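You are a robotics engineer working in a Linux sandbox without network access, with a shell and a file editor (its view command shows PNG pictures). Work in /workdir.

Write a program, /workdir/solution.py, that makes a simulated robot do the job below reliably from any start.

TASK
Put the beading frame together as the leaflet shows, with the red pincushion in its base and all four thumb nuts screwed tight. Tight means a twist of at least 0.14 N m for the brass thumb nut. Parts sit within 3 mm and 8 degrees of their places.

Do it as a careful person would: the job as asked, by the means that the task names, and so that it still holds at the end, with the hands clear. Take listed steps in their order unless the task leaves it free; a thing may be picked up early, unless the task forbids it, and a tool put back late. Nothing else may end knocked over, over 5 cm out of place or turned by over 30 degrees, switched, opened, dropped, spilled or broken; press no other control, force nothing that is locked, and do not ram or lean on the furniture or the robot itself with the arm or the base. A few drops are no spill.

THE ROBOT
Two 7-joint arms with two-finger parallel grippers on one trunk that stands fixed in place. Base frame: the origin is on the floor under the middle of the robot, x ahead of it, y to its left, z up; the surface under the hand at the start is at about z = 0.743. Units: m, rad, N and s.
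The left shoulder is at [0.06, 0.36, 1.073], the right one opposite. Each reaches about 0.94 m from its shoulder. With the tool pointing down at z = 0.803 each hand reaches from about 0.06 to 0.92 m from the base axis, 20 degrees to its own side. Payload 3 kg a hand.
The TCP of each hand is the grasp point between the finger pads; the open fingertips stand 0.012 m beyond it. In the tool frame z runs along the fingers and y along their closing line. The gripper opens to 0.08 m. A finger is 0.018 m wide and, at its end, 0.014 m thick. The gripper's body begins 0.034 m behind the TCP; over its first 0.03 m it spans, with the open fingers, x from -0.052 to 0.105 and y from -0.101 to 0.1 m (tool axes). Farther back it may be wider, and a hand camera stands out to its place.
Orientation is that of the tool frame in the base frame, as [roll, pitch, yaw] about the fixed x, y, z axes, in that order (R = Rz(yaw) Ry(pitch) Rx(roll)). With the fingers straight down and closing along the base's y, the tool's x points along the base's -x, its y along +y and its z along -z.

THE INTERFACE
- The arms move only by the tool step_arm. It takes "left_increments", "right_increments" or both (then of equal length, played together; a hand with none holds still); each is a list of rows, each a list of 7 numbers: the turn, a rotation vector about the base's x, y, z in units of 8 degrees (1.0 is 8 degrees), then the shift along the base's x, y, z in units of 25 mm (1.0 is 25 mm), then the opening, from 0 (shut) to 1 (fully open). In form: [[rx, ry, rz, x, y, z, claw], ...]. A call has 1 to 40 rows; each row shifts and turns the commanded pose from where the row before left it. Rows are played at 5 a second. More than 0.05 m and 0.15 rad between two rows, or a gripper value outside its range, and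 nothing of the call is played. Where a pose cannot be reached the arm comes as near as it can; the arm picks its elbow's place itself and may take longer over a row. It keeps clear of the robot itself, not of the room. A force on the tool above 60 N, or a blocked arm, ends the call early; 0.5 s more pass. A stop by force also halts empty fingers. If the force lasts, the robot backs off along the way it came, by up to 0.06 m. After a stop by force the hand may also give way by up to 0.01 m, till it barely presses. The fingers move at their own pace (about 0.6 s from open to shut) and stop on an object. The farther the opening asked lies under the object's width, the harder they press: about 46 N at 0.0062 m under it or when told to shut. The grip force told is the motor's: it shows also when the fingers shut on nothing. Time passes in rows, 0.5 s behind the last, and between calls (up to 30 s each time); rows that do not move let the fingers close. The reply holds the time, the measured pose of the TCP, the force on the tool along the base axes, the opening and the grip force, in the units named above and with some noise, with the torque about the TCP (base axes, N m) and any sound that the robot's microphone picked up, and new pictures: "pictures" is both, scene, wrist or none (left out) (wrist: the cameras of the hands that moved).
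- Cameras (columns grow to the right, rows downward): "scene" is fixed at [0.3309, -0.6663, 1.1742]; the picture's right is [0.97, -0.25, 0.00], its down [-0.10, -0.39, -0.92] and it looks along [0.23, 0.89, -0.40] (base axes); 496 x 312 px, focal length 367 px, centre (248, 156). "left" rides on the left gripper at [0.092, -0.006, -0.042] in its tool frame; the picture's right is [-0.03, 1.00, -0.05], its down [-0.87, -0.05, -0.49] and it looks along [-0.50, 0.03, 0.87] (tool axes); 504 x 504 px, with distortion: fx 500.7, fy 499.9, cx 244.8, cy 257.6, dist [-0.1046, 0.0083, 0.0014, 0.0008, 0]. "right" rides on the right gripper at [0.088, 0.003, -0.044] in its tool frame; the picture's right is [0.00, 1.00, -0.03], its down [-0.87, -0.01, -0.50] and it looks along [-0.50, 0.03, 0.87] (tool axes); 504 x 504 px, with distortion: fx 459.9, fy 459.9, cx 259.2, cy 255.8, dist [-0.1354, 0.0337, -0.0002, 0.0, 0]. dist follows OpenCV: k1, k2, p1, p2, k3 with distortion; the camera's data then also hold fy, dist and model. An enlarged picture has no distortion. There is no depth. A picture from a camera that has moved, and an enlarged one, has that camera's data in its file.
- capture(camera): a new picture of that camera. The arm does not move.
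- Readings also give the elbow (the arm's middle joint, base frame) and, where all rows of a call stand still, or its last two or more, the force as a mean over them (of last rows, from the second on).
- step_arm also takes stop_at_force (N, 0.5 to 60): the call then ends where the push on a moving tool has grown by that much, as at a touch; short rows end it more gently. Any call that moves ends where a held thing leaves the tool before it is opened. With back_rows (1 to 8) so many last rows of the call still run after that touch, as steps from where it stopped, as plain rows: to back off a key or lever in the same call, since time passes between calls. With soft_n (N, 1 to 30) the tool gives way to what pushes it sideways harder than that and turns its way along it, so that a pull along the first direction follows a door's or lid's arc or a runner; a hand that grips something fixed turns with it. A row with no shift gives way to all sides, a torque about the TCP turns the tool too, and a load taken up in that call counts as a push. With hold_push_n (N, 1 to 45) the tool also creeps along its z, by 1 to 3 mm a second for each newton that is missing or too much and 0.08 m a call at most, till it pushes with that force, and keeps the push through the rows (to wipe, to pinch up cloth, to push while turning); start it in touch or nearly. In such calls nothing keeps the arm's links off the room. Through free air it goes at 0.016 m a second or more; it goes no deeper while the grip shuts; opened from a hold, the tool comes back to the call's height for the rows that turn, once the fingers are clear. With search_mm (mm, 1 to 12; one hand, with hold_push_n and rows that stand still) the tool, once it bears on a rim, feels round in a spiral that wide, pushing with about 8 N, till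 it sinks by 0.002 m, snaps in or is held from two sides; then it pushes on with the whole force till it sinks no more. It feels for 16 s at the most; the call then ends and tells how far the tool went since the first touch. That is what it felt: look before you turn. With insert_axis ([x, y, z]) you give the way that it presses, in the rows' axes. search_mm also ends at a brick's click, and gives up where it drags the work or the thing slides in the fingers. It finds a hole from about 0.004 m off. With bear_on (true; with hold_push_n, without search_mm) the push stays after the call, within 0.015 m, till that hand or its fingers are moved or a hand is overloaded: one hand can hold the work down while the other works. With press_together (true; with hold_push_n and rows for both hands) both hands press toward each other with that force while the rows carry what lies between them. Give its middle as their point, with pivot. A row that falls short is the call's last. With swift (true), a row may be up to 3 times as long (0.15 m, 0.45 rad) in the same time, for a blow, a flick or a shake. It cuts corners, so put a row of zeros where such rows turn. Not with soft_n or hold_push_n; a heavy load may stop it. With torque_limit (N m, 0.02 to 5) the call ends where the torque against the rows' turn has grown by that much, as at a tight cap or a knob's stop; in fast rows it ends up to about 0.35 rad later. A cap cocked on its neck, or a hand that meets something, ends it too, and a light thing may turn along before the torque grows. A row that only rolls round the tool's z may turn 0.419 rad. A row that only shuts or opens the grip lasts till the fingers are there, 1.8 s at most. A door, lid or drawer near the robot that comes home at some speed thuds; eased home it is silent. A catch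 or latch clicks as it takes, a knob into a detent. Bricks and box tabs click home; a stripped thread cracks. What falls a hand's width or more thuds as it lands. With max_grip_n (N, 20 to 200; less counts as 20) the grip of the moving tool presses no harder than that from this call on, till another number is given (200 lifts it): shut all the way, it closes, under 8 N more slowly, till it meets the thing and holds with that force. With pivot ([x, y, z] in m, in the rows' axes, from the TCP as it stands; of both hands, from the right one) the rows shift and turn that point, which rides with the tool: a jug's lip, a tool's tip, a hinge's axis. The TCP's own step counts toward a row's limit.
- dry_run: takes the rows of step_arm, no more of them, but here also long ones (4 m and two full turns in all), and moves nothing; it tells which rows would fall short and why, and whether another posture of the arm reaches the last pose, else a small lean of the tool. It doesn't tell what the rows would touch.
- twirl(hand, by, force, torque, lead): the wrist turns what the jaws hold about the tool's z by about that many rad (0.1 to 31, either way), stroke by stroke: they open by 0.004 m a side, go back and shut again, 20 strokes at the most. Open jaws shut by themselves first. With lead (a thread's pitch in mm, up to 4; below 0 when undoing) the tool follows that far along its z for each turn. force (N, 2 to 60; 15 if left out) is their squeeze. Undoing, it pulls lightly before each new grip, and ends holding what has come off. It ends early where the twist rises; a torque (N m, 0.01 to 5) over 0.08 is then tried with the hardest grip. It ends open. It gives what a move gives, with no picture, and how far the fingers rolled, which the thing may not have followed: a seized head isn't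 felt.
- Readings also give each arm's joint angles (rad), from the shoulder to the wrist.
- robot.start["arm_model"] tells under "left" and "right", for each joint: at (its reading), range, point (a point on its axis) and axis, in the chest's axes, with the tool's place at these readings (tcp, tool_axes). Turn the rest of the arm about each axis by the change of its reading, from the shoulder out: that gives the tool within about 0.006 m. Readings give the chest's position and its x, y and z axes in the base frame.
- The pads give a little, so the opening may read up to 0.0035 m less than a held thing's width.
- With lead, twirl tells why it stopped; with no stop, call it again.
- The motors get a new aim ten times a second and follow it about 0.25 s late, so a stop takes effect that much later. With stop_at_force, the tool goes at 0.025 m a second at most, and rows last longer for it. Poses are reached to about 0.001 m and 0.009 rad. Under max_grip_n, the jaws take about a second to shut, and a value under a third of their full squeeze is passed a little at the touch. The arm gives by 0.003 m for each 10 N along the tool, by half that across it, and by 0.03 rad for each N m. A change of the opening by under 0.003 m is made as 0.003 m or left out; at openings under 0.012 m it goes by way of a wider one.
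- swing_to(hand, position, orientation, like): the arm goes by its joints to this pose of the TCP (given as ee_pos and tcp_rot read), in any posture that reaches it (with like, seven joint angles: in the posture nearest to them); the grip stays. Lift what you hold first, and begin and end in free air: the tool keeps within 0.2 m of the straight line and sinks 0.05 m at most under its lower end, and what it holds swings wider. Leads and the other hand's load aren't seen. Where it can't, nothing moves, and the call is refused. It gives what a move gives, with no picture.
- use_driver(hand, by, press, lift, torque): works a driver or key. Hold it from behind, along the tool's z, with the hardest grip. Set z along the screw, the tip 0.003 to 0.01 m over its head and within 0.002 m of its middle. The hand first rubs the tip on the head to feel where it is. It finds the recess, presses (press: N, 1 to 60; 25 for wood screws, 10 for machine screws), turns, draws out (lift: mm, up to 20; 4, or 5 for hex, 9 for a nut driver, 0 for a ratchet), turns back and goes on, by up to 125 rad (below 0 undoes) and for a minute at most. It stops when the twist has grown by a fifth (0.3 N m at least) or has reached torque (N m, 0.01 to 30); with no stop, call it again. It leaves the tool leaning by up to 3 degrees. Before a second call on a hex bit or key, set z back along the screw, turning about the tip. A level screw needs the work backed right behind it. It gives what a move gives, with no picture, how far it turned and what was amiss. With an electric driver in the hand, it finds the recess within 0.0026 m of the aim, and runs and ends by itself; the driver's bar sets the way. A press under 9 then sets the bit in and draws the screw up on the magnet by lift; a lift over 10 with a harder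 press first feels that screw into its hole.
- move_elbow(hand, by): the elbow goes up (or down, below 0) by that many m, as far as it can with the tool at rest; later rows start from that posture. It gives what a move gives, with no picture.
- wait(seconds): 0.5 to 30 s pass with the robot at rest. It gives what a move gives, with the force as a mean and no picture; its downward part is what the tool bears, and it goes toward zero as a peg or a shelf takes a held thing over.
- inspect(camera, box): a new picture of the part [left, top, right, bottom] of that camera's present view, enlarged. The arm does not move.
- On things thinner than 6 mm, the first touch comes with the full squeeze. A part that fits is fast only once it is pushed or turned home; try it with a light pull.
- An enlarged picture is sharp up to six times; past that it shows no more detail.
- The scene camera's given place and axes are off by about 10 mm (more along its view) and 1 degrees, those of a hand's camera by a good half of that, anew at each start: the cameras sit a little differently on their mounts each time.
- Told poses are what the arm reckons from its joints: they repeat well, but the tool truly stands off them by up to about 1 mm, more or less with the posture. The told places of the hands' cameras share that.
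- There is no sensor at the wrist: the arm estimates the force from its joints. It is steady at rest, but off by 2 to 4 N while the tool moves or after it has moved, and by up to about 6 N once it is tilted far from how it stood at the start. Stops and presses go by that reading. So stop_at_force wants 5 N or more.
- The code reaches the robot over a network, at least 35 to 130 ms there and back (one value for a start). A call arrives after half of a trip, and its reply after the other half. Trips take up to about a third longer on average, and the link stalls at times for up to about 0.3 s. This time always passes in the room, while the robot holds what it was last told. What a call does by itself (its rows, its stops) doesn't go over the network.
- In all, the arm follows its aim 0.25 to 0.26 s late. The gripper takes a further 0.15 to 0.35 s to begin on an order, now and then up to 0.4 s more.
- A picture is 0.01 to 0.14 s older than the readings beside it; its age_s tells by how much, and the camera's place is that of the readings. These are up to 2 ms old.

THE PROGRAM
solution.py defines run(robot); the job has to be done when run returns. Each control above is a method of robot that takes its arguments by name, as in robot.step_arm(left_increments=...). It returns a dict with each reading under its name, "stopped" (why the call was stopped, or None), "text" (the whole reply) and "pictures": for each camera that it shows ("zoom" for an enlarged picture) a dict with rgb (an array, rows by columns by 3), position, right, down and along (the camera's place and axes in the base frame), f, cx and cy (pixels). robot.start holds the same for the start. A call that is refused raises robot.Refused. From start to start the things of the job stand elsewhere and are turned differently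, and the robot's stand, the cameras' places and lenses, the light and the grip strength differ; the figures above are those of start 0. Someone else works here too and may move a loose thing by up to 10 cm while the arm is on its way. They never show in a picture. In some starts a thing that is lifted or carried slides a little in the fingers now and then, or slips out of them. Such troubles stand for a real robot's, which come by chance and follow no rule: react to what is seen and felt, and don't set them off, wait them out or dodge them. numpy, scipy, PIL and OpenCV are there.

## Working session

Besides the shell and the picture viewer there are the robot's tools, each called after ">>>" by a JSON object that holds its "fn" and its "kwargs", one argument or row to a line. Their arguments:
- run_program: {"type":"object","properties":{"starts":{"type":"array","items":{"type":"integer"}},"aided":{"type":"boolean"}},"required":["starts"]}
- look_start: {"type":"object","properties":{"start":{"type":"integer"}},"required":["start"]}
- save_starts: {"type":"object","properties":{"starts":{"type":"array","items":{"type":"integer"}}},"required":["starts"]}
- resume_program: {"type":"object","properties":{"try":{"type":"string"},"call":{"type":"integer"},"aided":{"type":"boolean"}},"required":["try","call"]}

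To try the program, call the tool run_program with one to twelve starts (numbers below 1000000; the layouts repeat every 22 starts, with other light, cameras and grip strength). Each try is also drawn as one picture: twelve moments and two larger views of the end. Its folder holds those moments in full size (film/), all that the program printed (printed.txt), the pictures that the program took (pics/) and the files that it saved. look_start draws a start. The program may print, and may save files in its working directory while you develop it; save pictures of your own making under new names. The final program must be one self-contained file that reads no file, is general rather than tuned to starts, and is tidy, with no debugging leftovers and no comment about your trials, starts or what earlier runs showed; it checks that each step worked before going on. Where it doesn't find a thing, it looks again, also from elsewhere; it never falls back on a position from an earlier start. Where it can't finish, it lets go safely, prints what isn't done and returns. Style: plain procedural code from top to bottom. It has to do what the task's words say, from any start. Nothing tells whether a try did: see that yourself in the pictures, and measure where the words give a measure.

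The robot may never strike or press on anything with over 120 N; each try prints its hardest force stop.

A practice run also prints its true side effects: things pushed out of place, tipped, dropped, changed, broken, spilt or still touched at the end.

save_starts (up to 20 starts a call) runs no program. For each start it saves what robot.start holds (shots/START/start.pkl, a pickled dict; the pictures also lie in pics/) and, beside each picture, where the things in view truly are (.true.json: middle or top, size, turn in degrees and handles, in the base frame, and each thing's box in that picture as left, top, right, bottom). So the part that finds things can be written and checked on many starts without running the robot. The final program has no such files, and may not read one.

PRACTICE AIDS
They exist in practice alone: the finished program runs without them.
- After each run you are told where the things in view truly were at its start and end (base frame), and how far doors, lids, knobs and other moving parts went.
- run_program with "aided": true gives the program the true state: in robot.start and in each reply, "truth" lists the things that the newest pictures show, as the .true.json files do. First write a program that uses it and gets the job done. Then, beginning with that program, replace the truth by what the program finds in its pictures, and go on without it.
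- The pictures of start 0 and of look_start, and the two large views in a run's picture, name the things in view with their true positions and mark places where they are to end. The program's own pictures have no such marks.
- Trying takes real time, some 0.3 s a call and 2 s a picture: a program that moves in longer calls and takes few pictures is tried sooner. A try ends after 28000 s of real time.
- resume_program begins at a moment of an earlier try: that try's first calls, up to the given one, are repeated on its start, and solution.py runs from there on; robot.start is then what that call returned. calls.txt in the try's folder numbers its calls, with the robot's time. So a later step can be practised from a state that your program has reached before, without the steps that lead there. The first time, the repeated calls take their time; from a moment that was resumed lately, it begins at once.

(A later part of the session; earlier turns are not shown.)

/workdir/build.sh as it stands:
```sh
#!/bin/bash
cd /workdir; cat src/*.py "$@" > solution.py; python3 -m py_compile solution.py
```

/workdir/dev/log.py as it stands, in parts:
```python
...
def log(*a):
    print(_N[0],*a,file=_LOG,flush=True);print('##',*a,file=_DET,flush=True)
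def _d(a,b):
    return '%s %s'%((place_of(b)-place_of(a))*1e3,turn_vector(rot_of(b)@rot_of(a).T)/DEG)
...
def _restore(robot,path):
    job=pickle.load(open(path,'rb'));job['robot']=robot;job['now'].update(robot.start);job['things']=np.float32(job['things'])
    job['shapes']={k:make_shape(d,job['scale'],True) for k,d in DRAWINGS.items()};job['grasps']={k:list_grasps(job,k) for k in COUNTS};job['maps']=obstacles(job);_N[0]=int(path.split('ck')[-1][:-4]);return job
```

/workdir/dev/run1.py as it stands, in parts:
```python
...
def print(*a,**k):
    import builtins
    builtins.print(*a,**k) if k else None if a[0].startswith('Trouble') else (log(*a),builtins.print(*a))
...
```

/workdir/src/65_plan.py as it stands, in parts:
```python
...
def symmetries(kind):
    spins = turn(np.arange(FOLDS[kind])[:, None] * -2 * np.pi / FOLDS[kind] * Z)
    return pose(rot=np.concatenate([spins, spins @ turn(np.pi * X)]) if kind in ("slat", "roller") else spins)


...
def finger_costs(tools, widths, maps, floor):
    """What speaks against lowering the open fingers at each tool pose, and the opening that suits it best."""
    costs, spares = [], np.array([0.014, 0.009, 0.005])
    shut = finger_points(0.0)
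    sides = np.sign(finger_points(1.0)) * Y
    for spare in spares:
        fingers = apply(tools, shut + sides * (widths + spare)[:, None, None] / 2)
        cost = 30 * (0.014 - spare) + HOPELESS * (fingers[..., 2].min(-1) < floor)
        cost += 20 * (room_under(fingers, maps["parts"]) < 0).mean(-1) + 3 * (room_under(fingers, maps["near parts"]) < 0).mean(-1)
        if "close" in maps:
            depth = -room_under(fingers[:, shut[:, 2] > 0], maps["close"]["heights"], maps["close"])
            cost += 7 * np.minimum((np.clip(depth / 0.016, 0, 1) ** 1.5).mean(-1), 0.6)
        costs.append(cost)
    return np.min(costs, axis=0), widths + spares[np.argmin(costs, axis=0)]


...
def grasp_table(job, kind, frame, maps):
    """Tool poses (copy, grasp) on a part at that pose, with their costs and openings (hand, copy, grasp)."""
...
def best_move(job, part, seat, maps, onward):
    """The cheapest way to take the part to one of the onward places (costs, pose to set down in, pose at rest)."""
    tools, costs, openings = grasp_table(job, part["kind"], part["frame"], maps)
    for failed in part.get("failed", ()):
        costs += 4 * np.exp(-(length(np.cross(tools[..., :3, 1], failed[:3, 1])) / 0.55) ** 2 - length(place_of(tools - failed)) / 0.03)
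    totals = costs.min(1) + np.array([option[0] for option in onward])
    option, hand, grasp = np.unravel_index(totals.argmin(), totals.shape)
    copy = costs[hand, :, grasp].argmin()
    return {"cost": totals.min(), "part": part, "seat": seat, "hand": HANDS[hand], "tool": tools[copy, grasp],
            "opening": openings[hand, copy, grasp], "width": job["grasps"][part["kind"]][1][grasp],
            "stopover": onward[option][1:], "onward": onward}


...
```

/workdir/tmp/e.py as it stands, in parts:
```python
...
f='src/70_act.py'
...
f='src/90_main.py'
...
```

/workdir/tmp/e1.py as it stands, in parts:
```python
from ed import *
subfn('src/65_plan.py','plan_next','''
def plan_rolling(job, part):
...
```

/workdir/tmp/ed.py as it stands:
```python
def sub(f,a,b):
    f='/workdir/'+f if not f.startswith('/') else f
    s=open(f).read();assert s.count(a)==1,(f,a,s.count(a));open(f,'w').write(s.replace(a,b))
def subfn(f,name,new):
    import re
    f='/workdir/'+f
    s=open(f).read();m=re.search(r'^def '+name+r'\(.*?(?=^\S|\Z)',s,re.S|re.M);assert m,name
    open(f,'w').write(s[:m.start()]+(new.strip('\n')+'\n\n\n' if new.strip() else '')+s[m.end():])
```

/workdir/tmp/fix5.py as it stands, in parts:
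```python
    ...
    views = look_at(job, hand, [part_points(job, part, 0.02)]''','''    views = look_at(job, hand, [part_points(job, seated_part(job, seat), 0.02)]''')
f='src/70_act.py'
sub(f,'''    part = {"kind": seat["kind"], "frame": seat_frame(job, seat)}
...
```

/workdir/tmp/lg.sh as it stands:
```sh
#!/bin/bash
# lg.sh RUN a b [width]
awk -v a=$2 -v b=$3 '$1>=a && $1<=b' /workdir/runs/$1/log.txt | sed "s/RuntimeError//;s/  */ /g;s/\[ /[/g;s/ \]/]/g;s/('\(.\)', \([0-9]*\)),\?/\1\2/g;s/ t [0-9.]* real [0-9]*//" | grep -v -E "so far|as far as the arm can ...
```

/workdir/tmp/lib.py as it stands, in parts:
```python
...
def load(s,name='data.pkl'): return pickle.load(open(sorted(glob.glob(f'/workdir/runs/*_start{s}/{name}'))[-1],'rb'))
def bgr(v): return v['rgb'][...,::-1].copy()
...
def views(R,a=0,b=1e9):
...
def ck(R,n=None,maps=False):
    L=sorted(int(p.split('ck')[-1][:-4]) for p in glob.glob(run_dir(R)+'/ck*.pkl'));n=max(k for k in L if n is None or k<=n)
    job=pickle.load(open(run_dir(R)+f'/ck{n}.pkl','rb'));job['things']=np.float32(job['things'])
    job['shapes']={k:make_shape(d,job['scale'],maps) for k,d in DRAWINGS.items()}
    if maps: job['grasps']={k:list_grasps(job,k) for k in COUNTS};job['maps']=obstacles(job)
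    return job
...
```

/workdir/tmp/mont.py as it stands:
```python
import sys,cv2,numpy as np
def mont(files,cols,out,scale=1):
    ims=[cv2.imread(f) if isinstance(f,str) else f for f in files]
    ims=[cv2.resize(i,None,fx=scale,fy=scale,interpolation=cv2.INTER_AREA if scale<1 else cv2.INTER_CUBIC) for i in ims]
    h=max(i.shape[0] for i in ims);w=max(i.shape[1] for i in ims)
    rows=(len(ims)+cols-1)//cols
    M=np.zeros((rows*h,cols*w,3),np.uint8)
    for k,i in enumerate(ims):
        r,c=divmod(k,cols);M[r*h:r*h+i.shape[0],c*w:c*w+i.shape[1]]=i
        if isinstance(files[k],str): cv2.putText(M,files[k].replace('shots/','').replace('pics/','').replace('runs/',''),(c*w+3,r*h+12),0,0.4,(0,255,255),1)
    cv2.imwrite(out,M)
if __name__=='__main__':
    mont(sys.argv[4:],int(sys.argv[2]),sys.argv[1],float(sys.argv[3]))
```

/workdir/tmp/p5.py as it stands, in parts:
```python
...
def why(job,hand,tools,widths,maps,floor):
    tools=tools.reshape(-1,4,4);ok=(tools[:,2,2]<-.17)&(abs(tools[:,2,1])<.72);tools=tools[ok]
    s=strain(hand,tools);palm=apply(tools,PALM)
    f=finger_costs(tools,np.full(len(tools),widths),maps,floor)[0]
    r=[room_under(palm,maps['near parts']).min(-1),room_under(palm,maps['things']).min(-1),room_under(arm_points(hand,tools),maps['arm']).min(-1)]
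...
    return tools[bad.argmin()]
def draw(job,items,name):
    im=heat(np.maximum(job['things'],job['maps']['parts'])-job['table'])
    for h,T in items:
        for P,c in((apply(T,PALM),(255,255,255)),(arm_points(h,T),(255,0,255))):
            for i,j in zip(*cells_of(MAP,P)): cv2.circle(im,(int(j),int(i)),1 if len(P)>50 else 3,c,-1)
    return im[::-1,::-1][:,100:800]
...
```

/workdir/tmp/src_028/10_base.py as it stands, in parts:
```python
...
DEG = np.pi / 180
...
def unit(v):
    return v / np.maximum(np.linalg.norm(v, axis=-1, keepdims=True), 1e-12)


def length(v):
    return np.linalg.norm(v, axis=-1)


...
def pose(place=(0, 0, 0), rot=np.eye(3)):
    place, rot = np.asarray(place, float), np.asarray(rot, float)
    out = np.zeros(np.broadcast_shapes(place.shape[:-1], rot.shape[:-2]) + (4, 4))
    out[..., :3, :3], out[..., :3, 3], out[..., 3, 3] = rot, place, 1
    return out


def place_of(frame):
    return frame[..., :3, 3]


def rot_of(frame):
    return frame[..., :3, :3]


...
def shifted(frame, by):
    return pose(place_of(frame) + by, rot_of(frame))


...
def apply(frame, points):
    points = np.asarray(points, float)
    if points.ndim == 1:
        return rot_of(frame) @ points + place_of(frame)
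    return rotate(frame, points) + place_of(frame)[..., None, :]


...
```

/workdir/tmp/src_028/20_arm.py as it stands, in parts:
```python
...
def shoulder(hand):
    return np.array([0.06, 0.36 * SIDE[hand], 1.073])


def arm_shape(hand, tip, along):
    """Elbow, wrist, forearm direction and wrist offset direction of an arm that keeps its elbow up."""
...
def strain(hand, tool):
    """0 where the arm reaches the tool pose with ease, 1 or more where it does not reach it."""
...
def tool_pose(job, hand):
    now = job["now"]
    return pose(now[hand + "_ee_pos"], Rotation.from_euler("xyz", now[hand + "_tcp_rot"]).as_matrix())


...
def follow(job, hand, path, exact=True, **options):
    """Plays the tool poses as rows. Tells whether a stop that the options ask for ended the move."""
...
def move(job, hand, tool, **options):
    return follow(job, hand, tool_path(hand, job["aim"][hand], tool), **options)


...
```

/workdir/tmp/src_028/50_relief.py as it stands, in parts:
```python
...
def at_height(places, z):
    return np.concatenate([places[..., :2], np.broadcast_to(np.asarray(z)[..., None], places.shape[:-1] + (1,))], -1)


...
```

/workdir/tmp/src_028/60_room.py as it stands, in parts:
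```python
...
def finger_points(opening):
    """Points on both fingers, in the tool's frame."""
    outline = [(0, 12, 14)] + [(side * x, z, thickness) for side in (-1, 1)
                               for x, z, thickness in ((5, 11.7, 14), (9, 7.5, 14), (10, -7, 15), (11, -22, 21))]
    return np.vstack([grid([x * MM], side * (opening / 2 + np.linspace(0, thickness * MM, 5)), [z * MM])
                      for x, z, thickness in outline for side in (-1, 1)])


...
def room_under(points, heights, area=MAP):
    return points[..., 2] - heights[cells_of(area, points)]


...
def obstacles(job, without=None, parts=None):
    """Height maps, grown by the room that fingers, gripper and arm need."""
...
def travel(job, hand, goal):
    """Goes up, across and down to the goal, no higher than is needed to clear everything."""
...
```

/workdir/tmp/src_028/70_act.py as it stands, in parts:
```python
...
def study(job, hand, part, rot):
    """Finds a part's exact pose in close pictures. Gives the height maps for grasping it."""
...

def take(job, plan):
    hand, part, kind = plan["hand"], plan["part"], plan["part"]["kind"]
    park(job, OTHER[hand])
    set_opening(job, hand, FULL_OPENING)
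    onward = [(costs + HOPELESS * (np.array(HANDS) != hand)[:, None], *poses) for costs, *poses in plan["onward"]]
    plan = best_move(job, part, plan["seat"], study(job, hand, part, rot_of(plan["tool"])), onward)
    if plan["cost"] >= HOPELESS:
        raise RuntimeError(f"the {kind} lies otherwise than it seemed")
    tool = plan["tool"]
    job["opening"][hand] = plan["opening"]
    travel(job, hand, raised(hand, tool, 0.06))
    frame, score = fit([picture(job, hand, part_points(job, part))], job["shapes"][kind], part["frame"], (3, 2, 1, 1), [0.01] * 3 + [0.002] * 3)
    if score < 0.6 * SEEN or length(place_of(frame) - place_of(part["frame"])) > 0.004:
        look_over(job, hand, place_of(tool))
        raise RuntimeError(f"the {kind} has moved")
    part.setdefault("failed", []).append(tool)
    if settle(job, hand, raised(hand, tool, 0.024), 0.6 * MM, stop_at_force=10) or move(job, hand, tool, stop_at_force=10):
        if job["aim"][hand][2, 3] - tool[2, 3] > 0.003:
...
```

View /workdir/tmp/a.png

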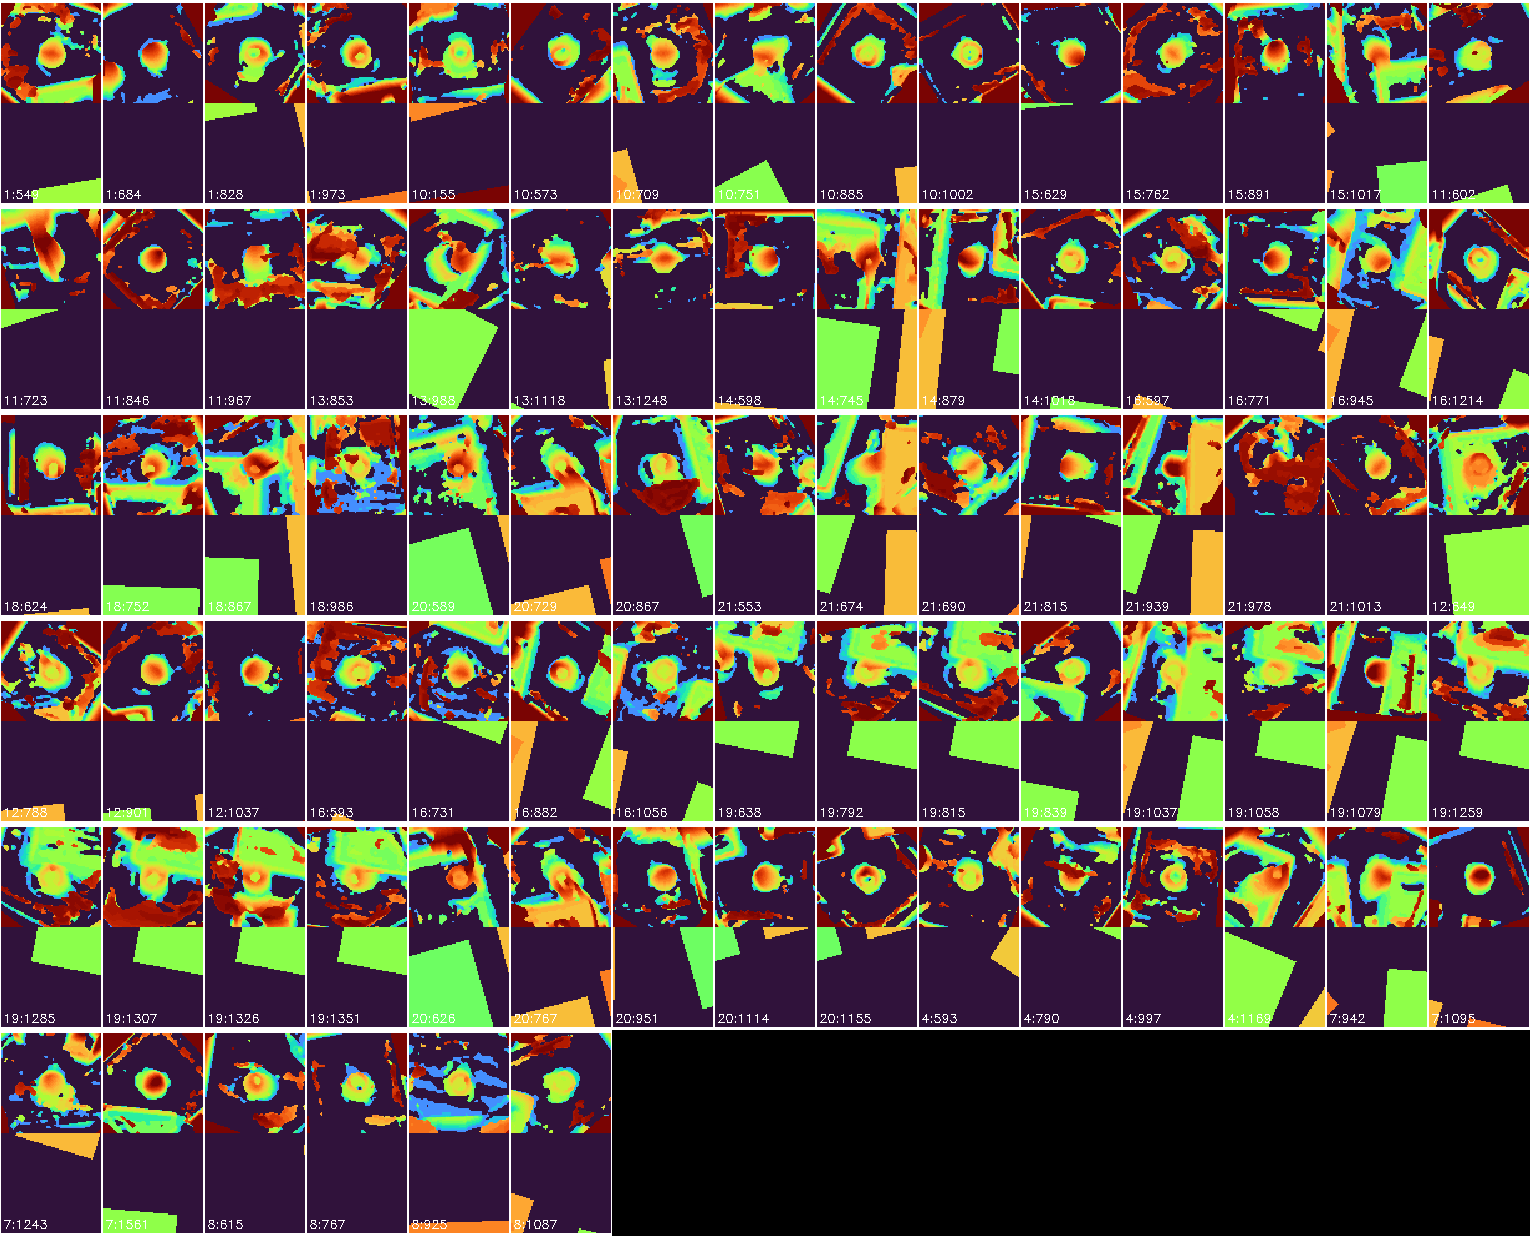

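```bash
cd /workdir/tmp && cat > q7.py <<'E'
from lib import *
D=pickle.load(open('nuts.pkl','rb'));job=ck('029_start19',782,True);G,W,dis=job['grasps']['nut'];rng=np.random.default_rng(0)
shut=finger_points(0.);sides=np.sign(finger_points(1.))*Y;tip=shut[:,2]>0;C=[]
for d in D:
    T=d['frame']@symmetries('nut')[:,None]@G;ok=(T[...,2,2]<-.9)&(abs(T[...,2,1])<.1);T=T[ok];base=np.broadcast_to(dis,ok.shape)[ok]
    floor=apply(d['frame'],job['shapes']['nut']['points'])[:,2].min()+.0005
    F=np.concatenate([apply(T,shut+sides*(W[0]+s)/2) for s in(.014,.009,.005)]);base=np.concatenate([base+30*(.014-s) for s in(.014,.009,.005)]);T=np.concatenate([T]*3)
    k=F[...,2].min(-1)>floor;F,T,base=F[k][:,tip],T[k],base[k]
    if not len(F): continue
    hit=(room_under(F,d['H'],d['close'])<-.002).sum(-1)>0
    C.append((d,F,T,base,hit))
print(len(C),sum(c[4].any() for c in C),[c[0]['R']+str(c[0]['n']) for c in C if c[4].all()])
def test(name,pen):
    bad=[];mins=[];rng=np.random.default_rng(0)
    for d,F,T,base,hit in C:
        dep=-room_under(F,d['close']['heights'],d['close']);p=pen(dep,dep+F[...,2]-d['table']);a=np.arctan2(T[:,1,1],T[:,0,1]);mins.append(p.min())
        if hit.any(): bad.append(np.mean([hit[(p+base+.4*np.cos(a-rng.uniform(0,7))+3*abs(T[:,2,0]-rng.uniform(-.4,.4))).argmin()] for _ in range(60)]))
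    print(name,'%.3f'%np.mean(bad),np.round(np.sort(bad)[-5:],1),'min pen',np.round(np.quantile(mins,[.5,.9,1]),1))
test('old',lambda d,h:7*np.minimum((np.clip(d/.016,0,1)**1.5).mean(-1),.6))
for sat in(.004,.007):
  for w in(0,.15,.3):
    for k in(7,14):
        test((sat,w,k),lambda d,h:3.5*np.tanh(k/3.5*(np.clip(d/sat,0,1)*np.where(h<.03,1,w)).mean(-1)))
E
python3 q7.py
```

```text
81 25 []
old 0.187 [0.4 0.5 0.5 0.9 1. ] min pen [0.  0.2 2. ]
(0.004, 0, 7) 0.051 [0.  0.  0.2 0.4 0.6] min pen [0.  0.5 1.3]
(0.004, 0, 14) 0.049 [0.  0.  0.2 0.4 0.6] min pen [0.  1.  2.3]
(0.004, 0.15, 7) 0.051 [0.  0.1 0.2 0.4 0.6] min pen [0.  0.6 1.3]
(0.004, 0.15, 14) 0.048 [0.  0.  0.2 0.4 0.6] min pen [0.  1.2 2.3]
(0.004, 0.3, 7) 0.051 [0.  0.2 0.2 0.4 0.6] min pen [0.  0.7 1.3]
(0.004, 0.3, 14) 0.052 [0.  0.2 0.2 0.3 0.6] min pen [0.  1.4 2.3]
(0.007, 0, 7) 0.043 [0.  0.  0.  0.5 0.6] min pen [0.  0.4 0.9]
(0.007, 0, 14) 0.042 [0.  0.  0.  0.5 0.6] min pen [0.  0.7 1.7]
(0.007, 0.15, 7) 0.045 [0.  0.  0.1 0.4 0.6] min pen [0.  0.4 0.9]
(0.007, 0.15, 14) 0.043 [0.  0.  0.1 0.4 0.6] min pen [0.  0.9 1.7]
(0.007, 0.3, 7) 0.046 [0.  0.  0.1 0.4 0.6] min pen [0.  0.6 1.1]
(0.007, 0.3, 14) 0.046 [0.  0.  0.2 0.4 0.6] min pen [0.  1.2 2.1]
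```

```bash
cd /workdir/tmp && sed -i '/^for sat in/,$d' q7.py && cat >> q7.py <<'E'
test('new',lambda d,h:3.5*np.tanh(3.5*np.interp(d,[0,.006,.021,.027],[0,1,1,.15]).mean(-1)))
E
sed -i "s/np.round(np.sort(bad)\[-5:\],1)/[(c[0]['R'],c[0]['n'],round(b,1)) for c,b in zip([c for c in C if c[4].any()],bad) if b>.2]/" q7.py; python3 q7.py; cat > e2.py <<'E'
from ed import *
sub('src/65_plan.py','''            cost += 7 * np.minimum((np.clip(depth / 0.016, 0, 1) ** 1.5).mean(-1), 0.6)
''','''            # The highest cells are mostly those that the pictures leave open, so they count little.
            cost += 3.5 * np.tanh(3.5 * np.interp(depth, (0, 0.006, 0.021, 0.027), (0, 1, 1, 0.15)).mean(-1))
''')
sub('src/65_plan.py','costs += 4 * np.exp(-(length(np.cross(tools[..., :3, 1], failed[:3, 1])) / 0.55) ** 2','costs += 2.5 * np.exp(-(length(np.cross(tools[..., :3, 1], failed[:3, 1])) / 0.4) ** 2')
E
python3 e2.py; cd ..; for r in 4 7 8 12 16 20; do echo == $r; grep -E "nut .*gap.* L" runs/029_start$r/log.txt | sed -E 's/ t [0-9.]* real.*//; s/\[.*\]//' | awk '{printf "%s %s %s |",$1,$5,$7; for(i=NF-17;i<=NF;i++) printf " %s",$i; print ""}'; grep -E "TROUBLE|!" runs/029_start$r/log.txt | cut -c1-140; done
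```

```text
81 25 []
old 0.187 [('026_start20', 867, np.float64(0.4)), ('029_start19', 792, np.float64(0.3)), ('029_start19', 815, np.float64(0.9)), ('029_start19', 1037, np.float64(0.5)), ('029_start19', 1058, np.float64(0.5)), ('029_start19', 1326, np.float64(1.0)), ('029_start19', 1351, np.float64(0.4))] min pen [0.  0.2 2. ]
new 0.041 [('029_start19', 792, np.float64(0.4)), ('029_start19', 1058, np.float64(0.6))] min pen [0.  0.9 1.7]
== 4
780 0.1 54.3 | 11 18 17 21 21 19 12 23 18 17 26 15 8 16 13 12 14 15
987 0.3 54.9 | 19 17 16 12 20 10 6 17 17 13 20 18 7 27 18 1 21 15
1154 0.4 51.2 | L4.2:5 0 L4.2:1 3 L4.2:7 3 L4.2:21 11 21 22 18 17 20 10 21 23 9 28
1469 1.3 58.2 | 19 20 11 20 27 13 14 19 12 18 21 16 7 30 11 19 26 11
572    ! the left tool went since the first touch: [0.0058, 0.0024, 0.0003]
== 7
1078 -0.0 46.0 | L4.2:6 L4.2:5 L4.2:17 L4.2:6 L4.2:8 3 L4.2:1 -5 L4.2:10 1 L1.7:5 23 18 11 22 21 16 24
1226 0.7 45.4 | 0 L4.2:-2 L4.2:-2 L4.2:11 L4.2:2 L4.2:3 L4.2:0 L4.2:1 -1 L4.2:2 2 L4.2:11 18 10 15 22 33 34
1545 0.1 55.3 | L1.6:-1 2 L1.6:-7 20 18 23 19 36 18 18 19 13 6 19 18 39 28 24
2155 1.0 53.0 | L0.5:-3 -9 L0.5:5 0 L0.5:1 5 L0.5:2 2 L0.5:0 1 L0.5:0 19 0 20 13 25 32 26
270    ! stopped in row 3 (left hand): the held thing left the tool; the commanded pose is now the measured one
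270 TROUBLE RuntimeError('the leg left the fingers')
377 TROUBLE RuntimeError('the leg cannot be brought there as it is held')
387 TROUBLE RuntimeError('the leg cannot be brought there as it is held')
397 TROUBLE RuntimeError('the leg cannot be brought there as it is held')
2149 TROUBLE RuntimeError('the frame is not where it was')
== 8
750 0.3 46.3 | L4.2:-14 L4.2:-10 L4.2:2 L4.2:-2 L4.2:-11 L4.2:-3 -1 L4.2:-8 -1 L4.1:5 18 10 17 15 26 32 19 36
909 0.3 47.3 | L4.2:0 L4.2:11 L4.2:1 L4.2:2 0 L4.2:6 1 L4.1:3 21 12 14 26 17 6 17 11 23 26
1065 0.4 45.2 | L4.2:-9 L4.2:-1 L4.2:13 L4.2:8 L4.2:-7 L4.2:0 L4.2:1 2 L4.2:1 1 L4.2:2 -2 L1.2:3 25 18 32 13 26
1255 -0.7 48.7 | L4.2:-2 1 L4.2:-3 0 L4.2:1 -1 L1.4:4 10 21 24 18 12 11 21 23 19 19 22
215    ! the right tool went since the first touch: [0.0014, 0.0, -0.014]
215    ! stopped in row 4 (right hand): it sank and bears again, or is held from two sides; the commanded pose is now the measured one
== 12
771 0.4 35.8 | tilt 0 L4.2:-7 L4.2:0 L4.2:3 L4.2:0 L4.2:0 L4.2:-1 L2.5:0 6 L0.6:15 21 34 9 28 11 20 22
890 1.2 33.6 | left gap 1.2 turned 33.6 tilt 0 L4.2:2 L4.2:-6 L4.2:1 L4.2:0 L4.2:6 L4.2:1 L2.8:10 23 23 9 28
1022 0.7 33.6 | left gap 0.7 turned 33.6 tilt 0 L4.2:0 L4.2:2 L4.2:-1 L4.2:1 L4.2:2 L4.2:0 L2.8:2 21 25 34 28
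1157 0.5 34.6 | turned 34.6 tilt 0 L4.2:1 L4.2:1 L4.2:2 L4.2:-2 L4.2:0 L4.2:5 L4.1:-2 8 7 12 15 26 33 24
== 16
716 0.9 37.5 | tilt 0 L4.2:0 L4.2:4 L4.2:-2 L4.2:0 L4.2:-2 L4.2:-4 L4.2:13 15 16 15 32 21 27 21 12 26
868 0.7 36.4 | turned 36.4 tilt 0 L4.2:20 L4.2:2 L4.2:1 L4.2:9 L4.2:13 L4.2:16 L1.4:-3 3 L3.2:1 13 26 21 30 46
1033 0.4 37.2 | tilt 0 L4.2:7 L4.2:4 L4.2:2 L4.2:13 L4.2:3 L4.2:-2 L3.9:0 6 L0.4:0 20 19 30 16 27 21 30
1408 1.2 40.2 | L0.8:0 1 L0.8:-4 1 L0.8:12 6 L0.7:11 -3 L0.8:13 8 13 37 6 13 38 19 21 27
862 TROUBLE RuntimeError('the frame is not where it was')
1027 TROUBLE RuntimeError('the frame is not where it was')
1400 TROUBLE RuntimeError('the frame is not where it was')
== 20
753 0.3 44.9 | tilt 0 L4.2:5 L4.2:6 L4.2:1 L4.2:4 L4.2:0 L4.2:1 L4.2:1 -7 L4.2:0 1 L4.2:18 13 15 22 36 32
933 0.5 49.9 | L4.2:1 1 L4.2:5 17 20 26 11 18 11 20 16 30 19 12 16 23 10 35
1095 0.4 46.4 | L4.2:3 L4.2:-3 L4.2:-1 L4.2:4 L4.2:-3 L4.2:1 1 L4.2:0 2 L4.2:15 11 4 9 28 21 31 15 29
1297 0.4 46.2 | 0 L4.2:-3 L4.2:-13 L4.2:-7 L4.2:-3 L4.2:1 L4.2:9 L4.2:1 1 L4.2:3 -2 L4.2:-3 1 L4.2:14 26 19 24 24
1114 TROUBLE RuntimeError('the nut lies otherwise than it seemed')
1135 TROUBLE RuntimeError('the nut cannot be brought to its place')
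```

```bash
cd /workdir/tmp && cat >> q7.py <<'E'
pen=lambda d:3.5*np.tanh(3.5*np.interp(d,[0,.006,.021,.027],[0,1,1,.15]).mean(-1))
for k in(25,50):
  res=[];used=[]
  for d,F,T,base,hit in C:
    p=pen(-room_under(F,d['close']['heights'],d['close']));a=np.arctan2(T[:,1,1],T[:,0,1]);r=[]
    for _ in range(60):
        i=(p+base+.4*np.cos(a-rng.uniform(0,7))+3*abs(T[:,2,0]-rng.uniform(-.4,.4))).argmin()
        A=np.array([0,-.004,.004]);FF=F[i]+np.outer(A,unit(np.cross(T[i,:3,1],Z)))[:,None];j=(pen(-room_under(FF,d['close']['heights'],d['close']))+k*abs(A)).argmin()
        r.append((room_under(FF[j],d['H'],d['close'])<-.002).any());used.append(j>0)
    if any(r): res.append((d['R'],d['n'],round(np.mean(r),2).item()))
  print(k,np.mean(used),res)
E
python3 q7.py | tail -2; cd ..; tmp/lg.sh 029_start20 1096 1170 150;  tmp/lg.sh 029_start7 255 470 150; tmp/lg.sh 029_start7 1546 1620 150
```

```text
25 0.22901234567901235 [('026_start21', 674, 0.02), ('029_start19', 792, 0.18), ('029_start4', 593, 0.02)]
50 0.10658436213991769 [('026_start21', 674, 0.02), ('029_start19', 792, 0.13), ('029_start4', 593, 0.08)]
1104 examine nut [-0.6 -0. 0.6] tilt 0 0.64
1104 reconsidered
1114 examine nut [-0. 0.2 0.] tilt 0 0.74
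1114 TAKE nut right [899.8 -114.3 761.8] cost 50.7 tilt 15 open 50000 
1114 TROUBLE ('the nut lies otherwise than it seemed')
1135 stock [682.6 89.3 773.2] 0.9986 [n43]
1135 TROUBLE ('the nut cannot be brought to its place')
1145 examine nut [0. 0.4 -0.3] tilt 0 0.68
1145 reconsidered
1155 examine nut [-0. -0.1 0.] tilt 0 0.44
1155 TAKE nut right [899.1 -114.5 761.6] cost 3.8 tilt 37 open 40 
1169 hold [0.4 0. -0.5] [-0. 0. -0.] 0.84 w 0.0248
258 examine leg [-1. 1.6 -0.8] tilt 0 0.39
258 TAKE leg left [542.6 11.5 803.1] cost 2.0 tilt 30 open 33 
268 hold [-0.1 -0.1 -0.2] [0. -0. -0.] 0.86 w 0.0194
270 ! stopped in row 3 (left hand): the held thing left the tool; the commanded pose is now the measured one
270 TROUBLE ('the leg left the fingers')
296 stock [818.3 20.9 761.2] 0.9738 [l62 l62 l61 s70 s69 r75 r71 n69 n64 n63 n44]
313 examine leg [0.7 0.5 -0.3] tilt 0 0.57
313 TAKE leg right [778.9 -151.2 813.1] cost 5.3 tilt 0 open 33 stopover
322 hold [-0. -0.4 -0.6] [0. -0. -0.] 0.68 w 0.0185
326 hold [-0. -0. 0.1] [0. -0. 0.] 0.68 w 0.0185
348 examine leg [-0.5 0.5 -1.] tilt 0 0.65
348 TAKE leg left [619.8 37.1 802.8] cost 2.0 tilt 30 open 33 
362 hold [-1. 0. 1.7] [-0. -0. 0.] 0.79 w 0.0194
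372 seat [901.8 96.9 761.5] [1.1 0.1 0.3] [-0. 0. -0.] 0.49 0.66 tilt 30
377 hold [1.3 0.1 -2.3] [-0. -0. 0.] 0.84 w 0.0194
377 TROUBLE ('the leg cannot be brought there as it is held')
387 seat [901.6 96.9 760.9] [0.9 0. -0.2] [-0. 0. -0.] 0.52 0.57 tilt 30
387 TROUBLE ('the leg cannot be brought there as it is held')
397 seat [901.7 97.1 761.2] [1. 0.2 -0.] [-0. 0. -0.] 0.57 0.62 tilt 30
397 TROUBLE ('the leg cannot be brought there as it is held')
402 hold [0.2 -0.1 -0.4] [0. -0. 0.] 0.69 w 0.0194
417 examine leg [-0.5 -0.2 -1.1] tilt 0 0.56
417 TAKE leg left [525.8 -190.2 802.8] cost 2.0 tilt 30 open 33 
428 hold [-0.4 -0.1 -0.7] [0. -0. -0.] 0.75 w 0.0194
436 seat [900.5 97.2 761.1] [-0.2 0.4 -0.1] [-0. 0. 0.] 0.58 0.88 tilt 30
439 hold [0.1 0.1 0.2] [0. -0. 0.] 0.80 w 0.0194
446 lower [0.5 0.4 0.3] [0.2 -0.2 -0.4]
455 sits [1.1 0.6 -1.1] [0.1 -0.1 1.1] 0.52
1561 examine nut [0.2 0.7 -2.2] tilt 0 0.65
1561 TAKE nut left [637.7 -273.5 749.1] cost 3.9 tilt 30 open 39 
1572 hold [-0.5 0.1 0.9] [-0. 0. 0.] 0.71 w 0.0241
1579 seat [902.8 97.6 847.5] [2.1 0.7 -0.3] [0. 0. 0.] 0.68 0.72 tilt 30
1584 hold [0. -0.1 -0.1] [0. 0. 0.] 0.71 w 0.0241
1591 lower [-0.4 -0.7 -0.6] [0.1 -0.3 0.1]
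1592 started 0.3
1600 nut left [1.6 0.6 -0.6] gap 7.0 turned 0.3 tilt 30
```

```bash
cd /workdir/tmp && cat > e3.py <<'E'
from ed import *
sub('src/70_act.py','''def take(job, plan):''','''def dodged(plan, maps):
    """The planned tool pose, moved a little along the pads where that gives the fingers more room."""
    asides = np.array([0, -0.004, 0.004])
    tools = shifted(plan["tool"], np.outer(asides, unit(np.cross(plan["tool"][:3, 1], Z))))
    return tools[np.argmin(finger_costs(tools, np.full(3, plan["width"]), maps, 0.0)[0] + 40 * abs(asides))]


def take(job, plan):''')
sub('src/70_act.py','''    plan = best_move(job, part, plan["seat"], study(job, hand, part, rot_of(plan["tool"])), onward)
''','''    maps = study(job, hand, part, rot_of(plan["tool"]))
    plan = best_move(job, part, plan["seat"], maps, onward)
''')
sub('src/70_act.py','''    tool = plan["tool"]
    job["opening"]''','''    tool = dodged(plan, maps) if kind == "nut" and abs(part["frame"][2, 2]) > 0.97 else plan["tool"]
    job["opening"]''')
E
python3 e3.py; cat p5.py
```

```text
from lib import *
def why(job,hand,tools,widths,maps,floor):
    tools=tools.reshape(-1,4,4);ok=(tools[:,2,2]<-.17)&(abs(tools[:,2,1])<.72);tools=tools[ok]
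    s=strain(hand,tools);palm=apply(tools,PALM)
    f=finger_costs(tools,np.full(len(tools),widths),maps,floor)[0]
    r=[room_under(palm,maps['near parts']).min(-1),room_under(palm,maps['things']).min(-1),room_under(arm_points(hand,tools),maps['arm']).min(-1)]
    bad=np.maximum(s-1.1,0)*500+f+sum(np.minimum((np.maximum(w-x,0)/k)**2,20) for x,w,k in zip(r,(.003,.015,.025),(.002,.02,.02)))+1.5*(1+tools[:,2,2])+9*np.maximum(.77+tools[:,2,2],0)
    for i in np.argsort(bad)[:8:2]: print('    ',hand,'bad %.1f strain %.2f fing %.1f parts %.0f things %.0f arm %.0f tilt %.0f'%(bad[i],s[i],f[i],*[x[i]*1e3 for x in r],np.arccos(min(1,-tools[i,2,2]))/DEG))
    return tools[bad.argmin()]
def draw(job,items,name):
    im=heat(np.maximum(job['things'],job['maps']['parts'])-job['table'])
    for h,T in items:
        for P,c in((apply(T,PALM),(255,255,255)),(arm_points(h,T),(255,0,255))):
            for i,j in zip(*cells_of(MAP,P)): cv2.circle(im,(int(j),int(i)),1 if len(P)>50 else 3,c,-1)
    return im[::-1,::-1][:,100:800]
if __name__=='__main__':
  ims=[]
  for R,n,kind in(('026_start7',399,'slat'),('026_start20',1010,'nut')):
    job=ck(R,n,True);print(R,job['wall']);items=[]
    G,W,_=job['grasps'][kind]
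    for p in [p for p in job['loose'] if p['kind']==kind]+[{'kind':kind,'frame':entry_frame(job,s)} for s in job['seats'] if s['kind']==kind and not s['filled']]:
        m=obstacles(job,p);T,C,O=grasp_table(job,kind,p['frame'],m);print(' ',place_of(p['frame']),C.min((1,2)))
        if C.min()>=HOPELESS:
            for h in HANDS[:1] if kind=='slat' else HANDS[1:]: items.append((h,why(job,h,T,W[0],m,job['table'])))
    ims.append(draw(job,items,R))
  cv2.imwrite('p5.png',cv2.resize(np.hstack(ims),None,fx=.8,fy=.8))
```

```bash
cd /workdir/tmp && cat > q8.py <<'E'
from p5 import *
ims=[]
for n in(1114,1145):
    job=ck('029_start20',n,True);p=job['loose'][0];m=obstacles(job,p);T,C,O=grasp_table(job,'nut',p['frame'],m);print(place_of(p['frame']),C.min((1,2)))
    ims.append(draw(job,[('right',why(job,'right',T,.026,m,job['table']))],'')[:400,150:650])
V=list(views('029_start20',1115,1135).values());ims.append(cv2.resize(bgr(V[-1]),(400,400)))
print([(t['name'],t['centre'],t.get('size')) for t in V[-1]['truth'] if 'centre' in t and length(np.array(t['centre'][:2])-(.9,-.114))<.17])
cv2.imwrite('a.png',np.hstack(ims))
E
python3 q8.py
```

```text
[ 0.9   -0.114  0.754] [50.08 50.08]
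     right bad 0.5 strain 1.03 fing 0.0 parts 16 things 7 arm 38 tilt 37
     right bad 2.2 strain 1.07 fing 0.0 parts 7 things -2 arm 12 tilt 45
     right bad 3.1 strain 1.10 fing 0.0 parts 7 things -3 arm 39 tilt 45
     right bad 5.1 strain 1.11 fing 0.0 parts 5 things -5 arm 48 tilt 30
[ 0.9   -0.114  0.754] [50.08   2.971]
     right bad 0.5 strain 1.01 fing 0.0 parts 17 things 7 arm 38 tilt 37
     right bad 1.5 strain 1.10 fing 0.0 parts 26 things 16 arm 49 tilt 30
     right bad 1.9 strain 1.03 fing 0.0 parts 6 things -4 arm 47 tilt 45
     right bad 2.3 strain 1.07 fing 0.0 parts 7 things -2 arm 10 tilt 45
[('brass thumb nut', [0.901, -0.114, 0.754], [0.026, 0.026, 0.014]), ('nut board', [0.83, -0.219, 0.752], [0.12, 0.12, 0.009]), ('leg block', [0.754, -0.089, 0.757], [0.1, 0.18, 0.02])]
```

View /workdir/tmp/a.png

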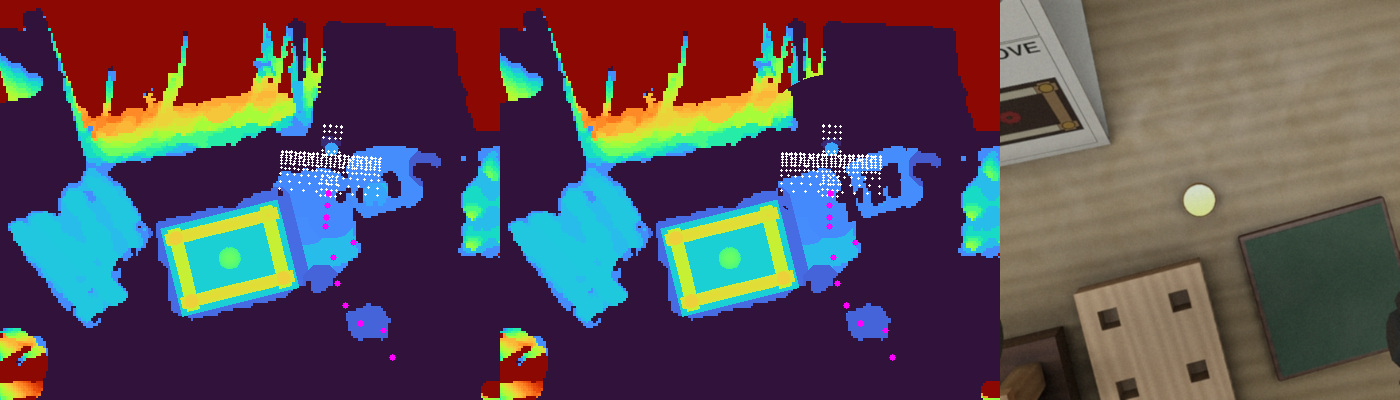

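```bash
cd /workdir; cat > dev/n6.py <<'E'

def run(robot):
    job=_restore(robot,'/workdir/runs/029_start20/ck1114.pkl');h='right'
    job['aim'][h]=tool_pose(job,h);log(robot.start.get('arm_model',job['now']['arm_model'])[h]['range'])
    out=unit(np.array([.84,.1,0]))
    for tilt in(22.5,30,37.5,45,52.5):
        al=np.sin(tilt*DEG)*out-np.cos(tilt*DEG)*Z
        R=np.c_[np.cross(np.cross(Z,out),al),np.cross(Z,out),al]
        def T(r,z=.80): return pose(at_height(shoulder(h)+out*r,z),R)
        travel(job,h,T(.84,.86));move(job,h,T(.85))
        for r in(.87,.88,.885,.89,.895,.9,.905,.91):
            t=T(r);e,w,f,o=arm_shape(h,place_of(t),al)
            follow(job,h,[t],exact=False)
            log(tilt,r,'span %.4f bend %.2f strain %.2f'%(length(w-shoulder(h)),np.arccos(f@al),strain(h,t)),_d(t,tool_pose(job,h)),list(job['now'][h+'_joint angles'])[2:])
            if length(place_of(t-tool_pose(job,h)))>.005: break
        follow(job,h,[T(.85),T(.84,.86)],exact=False)
E
./build.sh dev/log.py dev/n6.py
```

```text
(no output)
```

>>> {"fn": "resume_program", "kwargs": {
  "try": "029_start20",
  "call": 1114,
  "aided": true
}}

```text
start 20: the program crashed; ended at 1807 s after 13 calls; force stops 0; side effects: none; picture: runs/030_start20/film.png
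truly, at the start (base frame, m): red pincushion middle [0.549, -0.186, 0.771], turned 36.0 degrees; frame leg middle [0.81, -0.046, 0.804], turned -86.0 degrees; frame leg middle [0.824, -0.1, 0.804], turned -167.0 degrees; frame leg middle [0.756, -0.06, 0.804], turned -171.0 degrees; frame leg middle [0.77, -0.114, 0.804], turned -168.0 degrees; side slat middle [0.772, 0.316, 0.771], turned 123.0 degrees; taped roller middle [0.673, 0.387, 0.777], turned -134.0 degrees; side slat middle [0.734, 0.363, 0.771], turned 120.0 degrees; taped roller middle [0.651, 0.433, 0.777], turned 42.0 degrees; brass thumb nut middle [0.867, -0.307, 0.754], turned -38.0 degrees; brass thumb nut middle [0.802, -0.188, 0.763], turned 162.0 degrees; brass thumb nut middle [0.901, -0.114, 0.754], turned 142.0 degrees; brass thumb nut middle [0.632, -0.095, 0.754], turned -42.0 degrees; beading frame base middle [0.683, 0.089, 0.76], turned -76.0 degrees; spray bottle middle [0.461, 0.495, 0.882], turned -23.0 degrees; bar board middle [0.705, 0.374, 0.756], turned -48.0 degrees
truly, at the end (base frame, m): red pincushion middle [0.683, 0.089, 0.782], turned 38.0 degrees; frame leg middle [0.597, 0.165, 0.81], turned -80.0 degrees; frame leg middle [0.769, 0.013, 0.81], turned -167.0 degrees; frame leg middle [0.723, 0.197, 0.81], turned 100.0 degrees; side slat middle [0.661, 0.182, 0.838], turned 104.0 degrees; taped roller middle [0.62, 0.074, 0.849], turned 104.0 degrees; side slat middle [0.705, -0.003, 0.838], turned 104.0 degrees; taped roller middle [0.747, 0.105, 0.849], turned -76.0 degrees; brass thumb nut middle [0.643, -0.019, 0.862], turned 87.0 degrees; brass thumb nut middle [0.597, 0.165, 0.862], turned -33.0 degrees; brass thumb nut middle [0.901, -0.114, 0.754],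 turned 142.0 degrees; brass thumb nut middle [0.723, 0.197, 0.862], turned -31.0 degrees; nut board middle [0.83, -0.219, 0.752], turned -74.0 degrees; flower board middle [0.789, -0.437, 0.758], turned -90.0 degrees; leg block middle [0.754, -0.089, 0.757], turned -75.0 degrees; purple flower trim middle [0.722, -0.401, 0.769], turned -53.0 degrees
Traceback (most recent call last):
  File "solution.py", line 2147, in run
    follow(job,h,[T(.85),T(.84,.86)],exact=False)
    ~~~~~~^^^^^^^^^^^^^^^^^^^^^^^^^^^^^^^^^^^^^^^
  File "solution.py", line 329, in follow
    raise RuntimeError(f"the {hand} hand did not get there: {stopped or 'out of reach'}")
RuntimeError: the right hand did not get there: stopped in row 3 (right hand): the arm was blocked; the commanded pose is now the measured one
```

```bash
cd /workdir && cut -c1-230 runs/030_start20/log.txt
```

```text
1114 [[-2.86234, 2.86234], [-1.72788, 1.72788], [-2.86234, 2.86234], [0.10472, 3.03687], [-2.86234, 2.86234], [-0.57596, 3.12414], [-3.64774, 2.07694]]
1117 22.5 0.87 span 0.7188 bend 0.77 strain 1.18 [ 0.4 -2.6  0.2] [0.3 0.2 0.1] [0.009, 0.476, -0.002, 0.806, -0.007]
1118 22.5 0.88 span 0.7287 bend 0.81 strain 1.37 [-9.4 -3.9  0.3] [0.2 0.1 0.1] [0.009, 0.478, -0.002, 0.805, -0.007]
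1122 30 0.87 span 0.7039 bend 0.45 strain 0.88 [-0.3  0.2  0.9] [-0.3  0.1  0.1] [-0.002, 0.888, -0.005, 0.45, 0.002]
1123 30 0.88 span 0.7137 bend 0.53 strain 1.07 [-0.2  0.3  0.9] [-0.2 -0.1  0.2] [0.0, 0.73, -0.005, 0.524, 0.002]
1124 30 0.885 span 0.7186 bend 0.60 strain 1.17 [-0.3  0.2  0.2] [-0.2 -0.1  0. ] [0.0, 0.578, -0.005, 0.593, 0.0]
1125 30 0.89 span 0.7235 bend 0.64 strain 1.27 [-4.6 -0.4  0.6] [-0.3  0.1  0.1] [0.0, 0.405, -0.005, 0.674, 0.0]
1126 30 0.895 span 0.7284 bend 0.64 strain 1.37 [-9.4 -0.9  0.5] [-0.2 -0.1  0.2] [0.0, 0.407, -0.005, 0.67, 0.0]
1127    ! stopped in row 3 (right hand): the arm was blocked; the commanded pose is now the measured one
```

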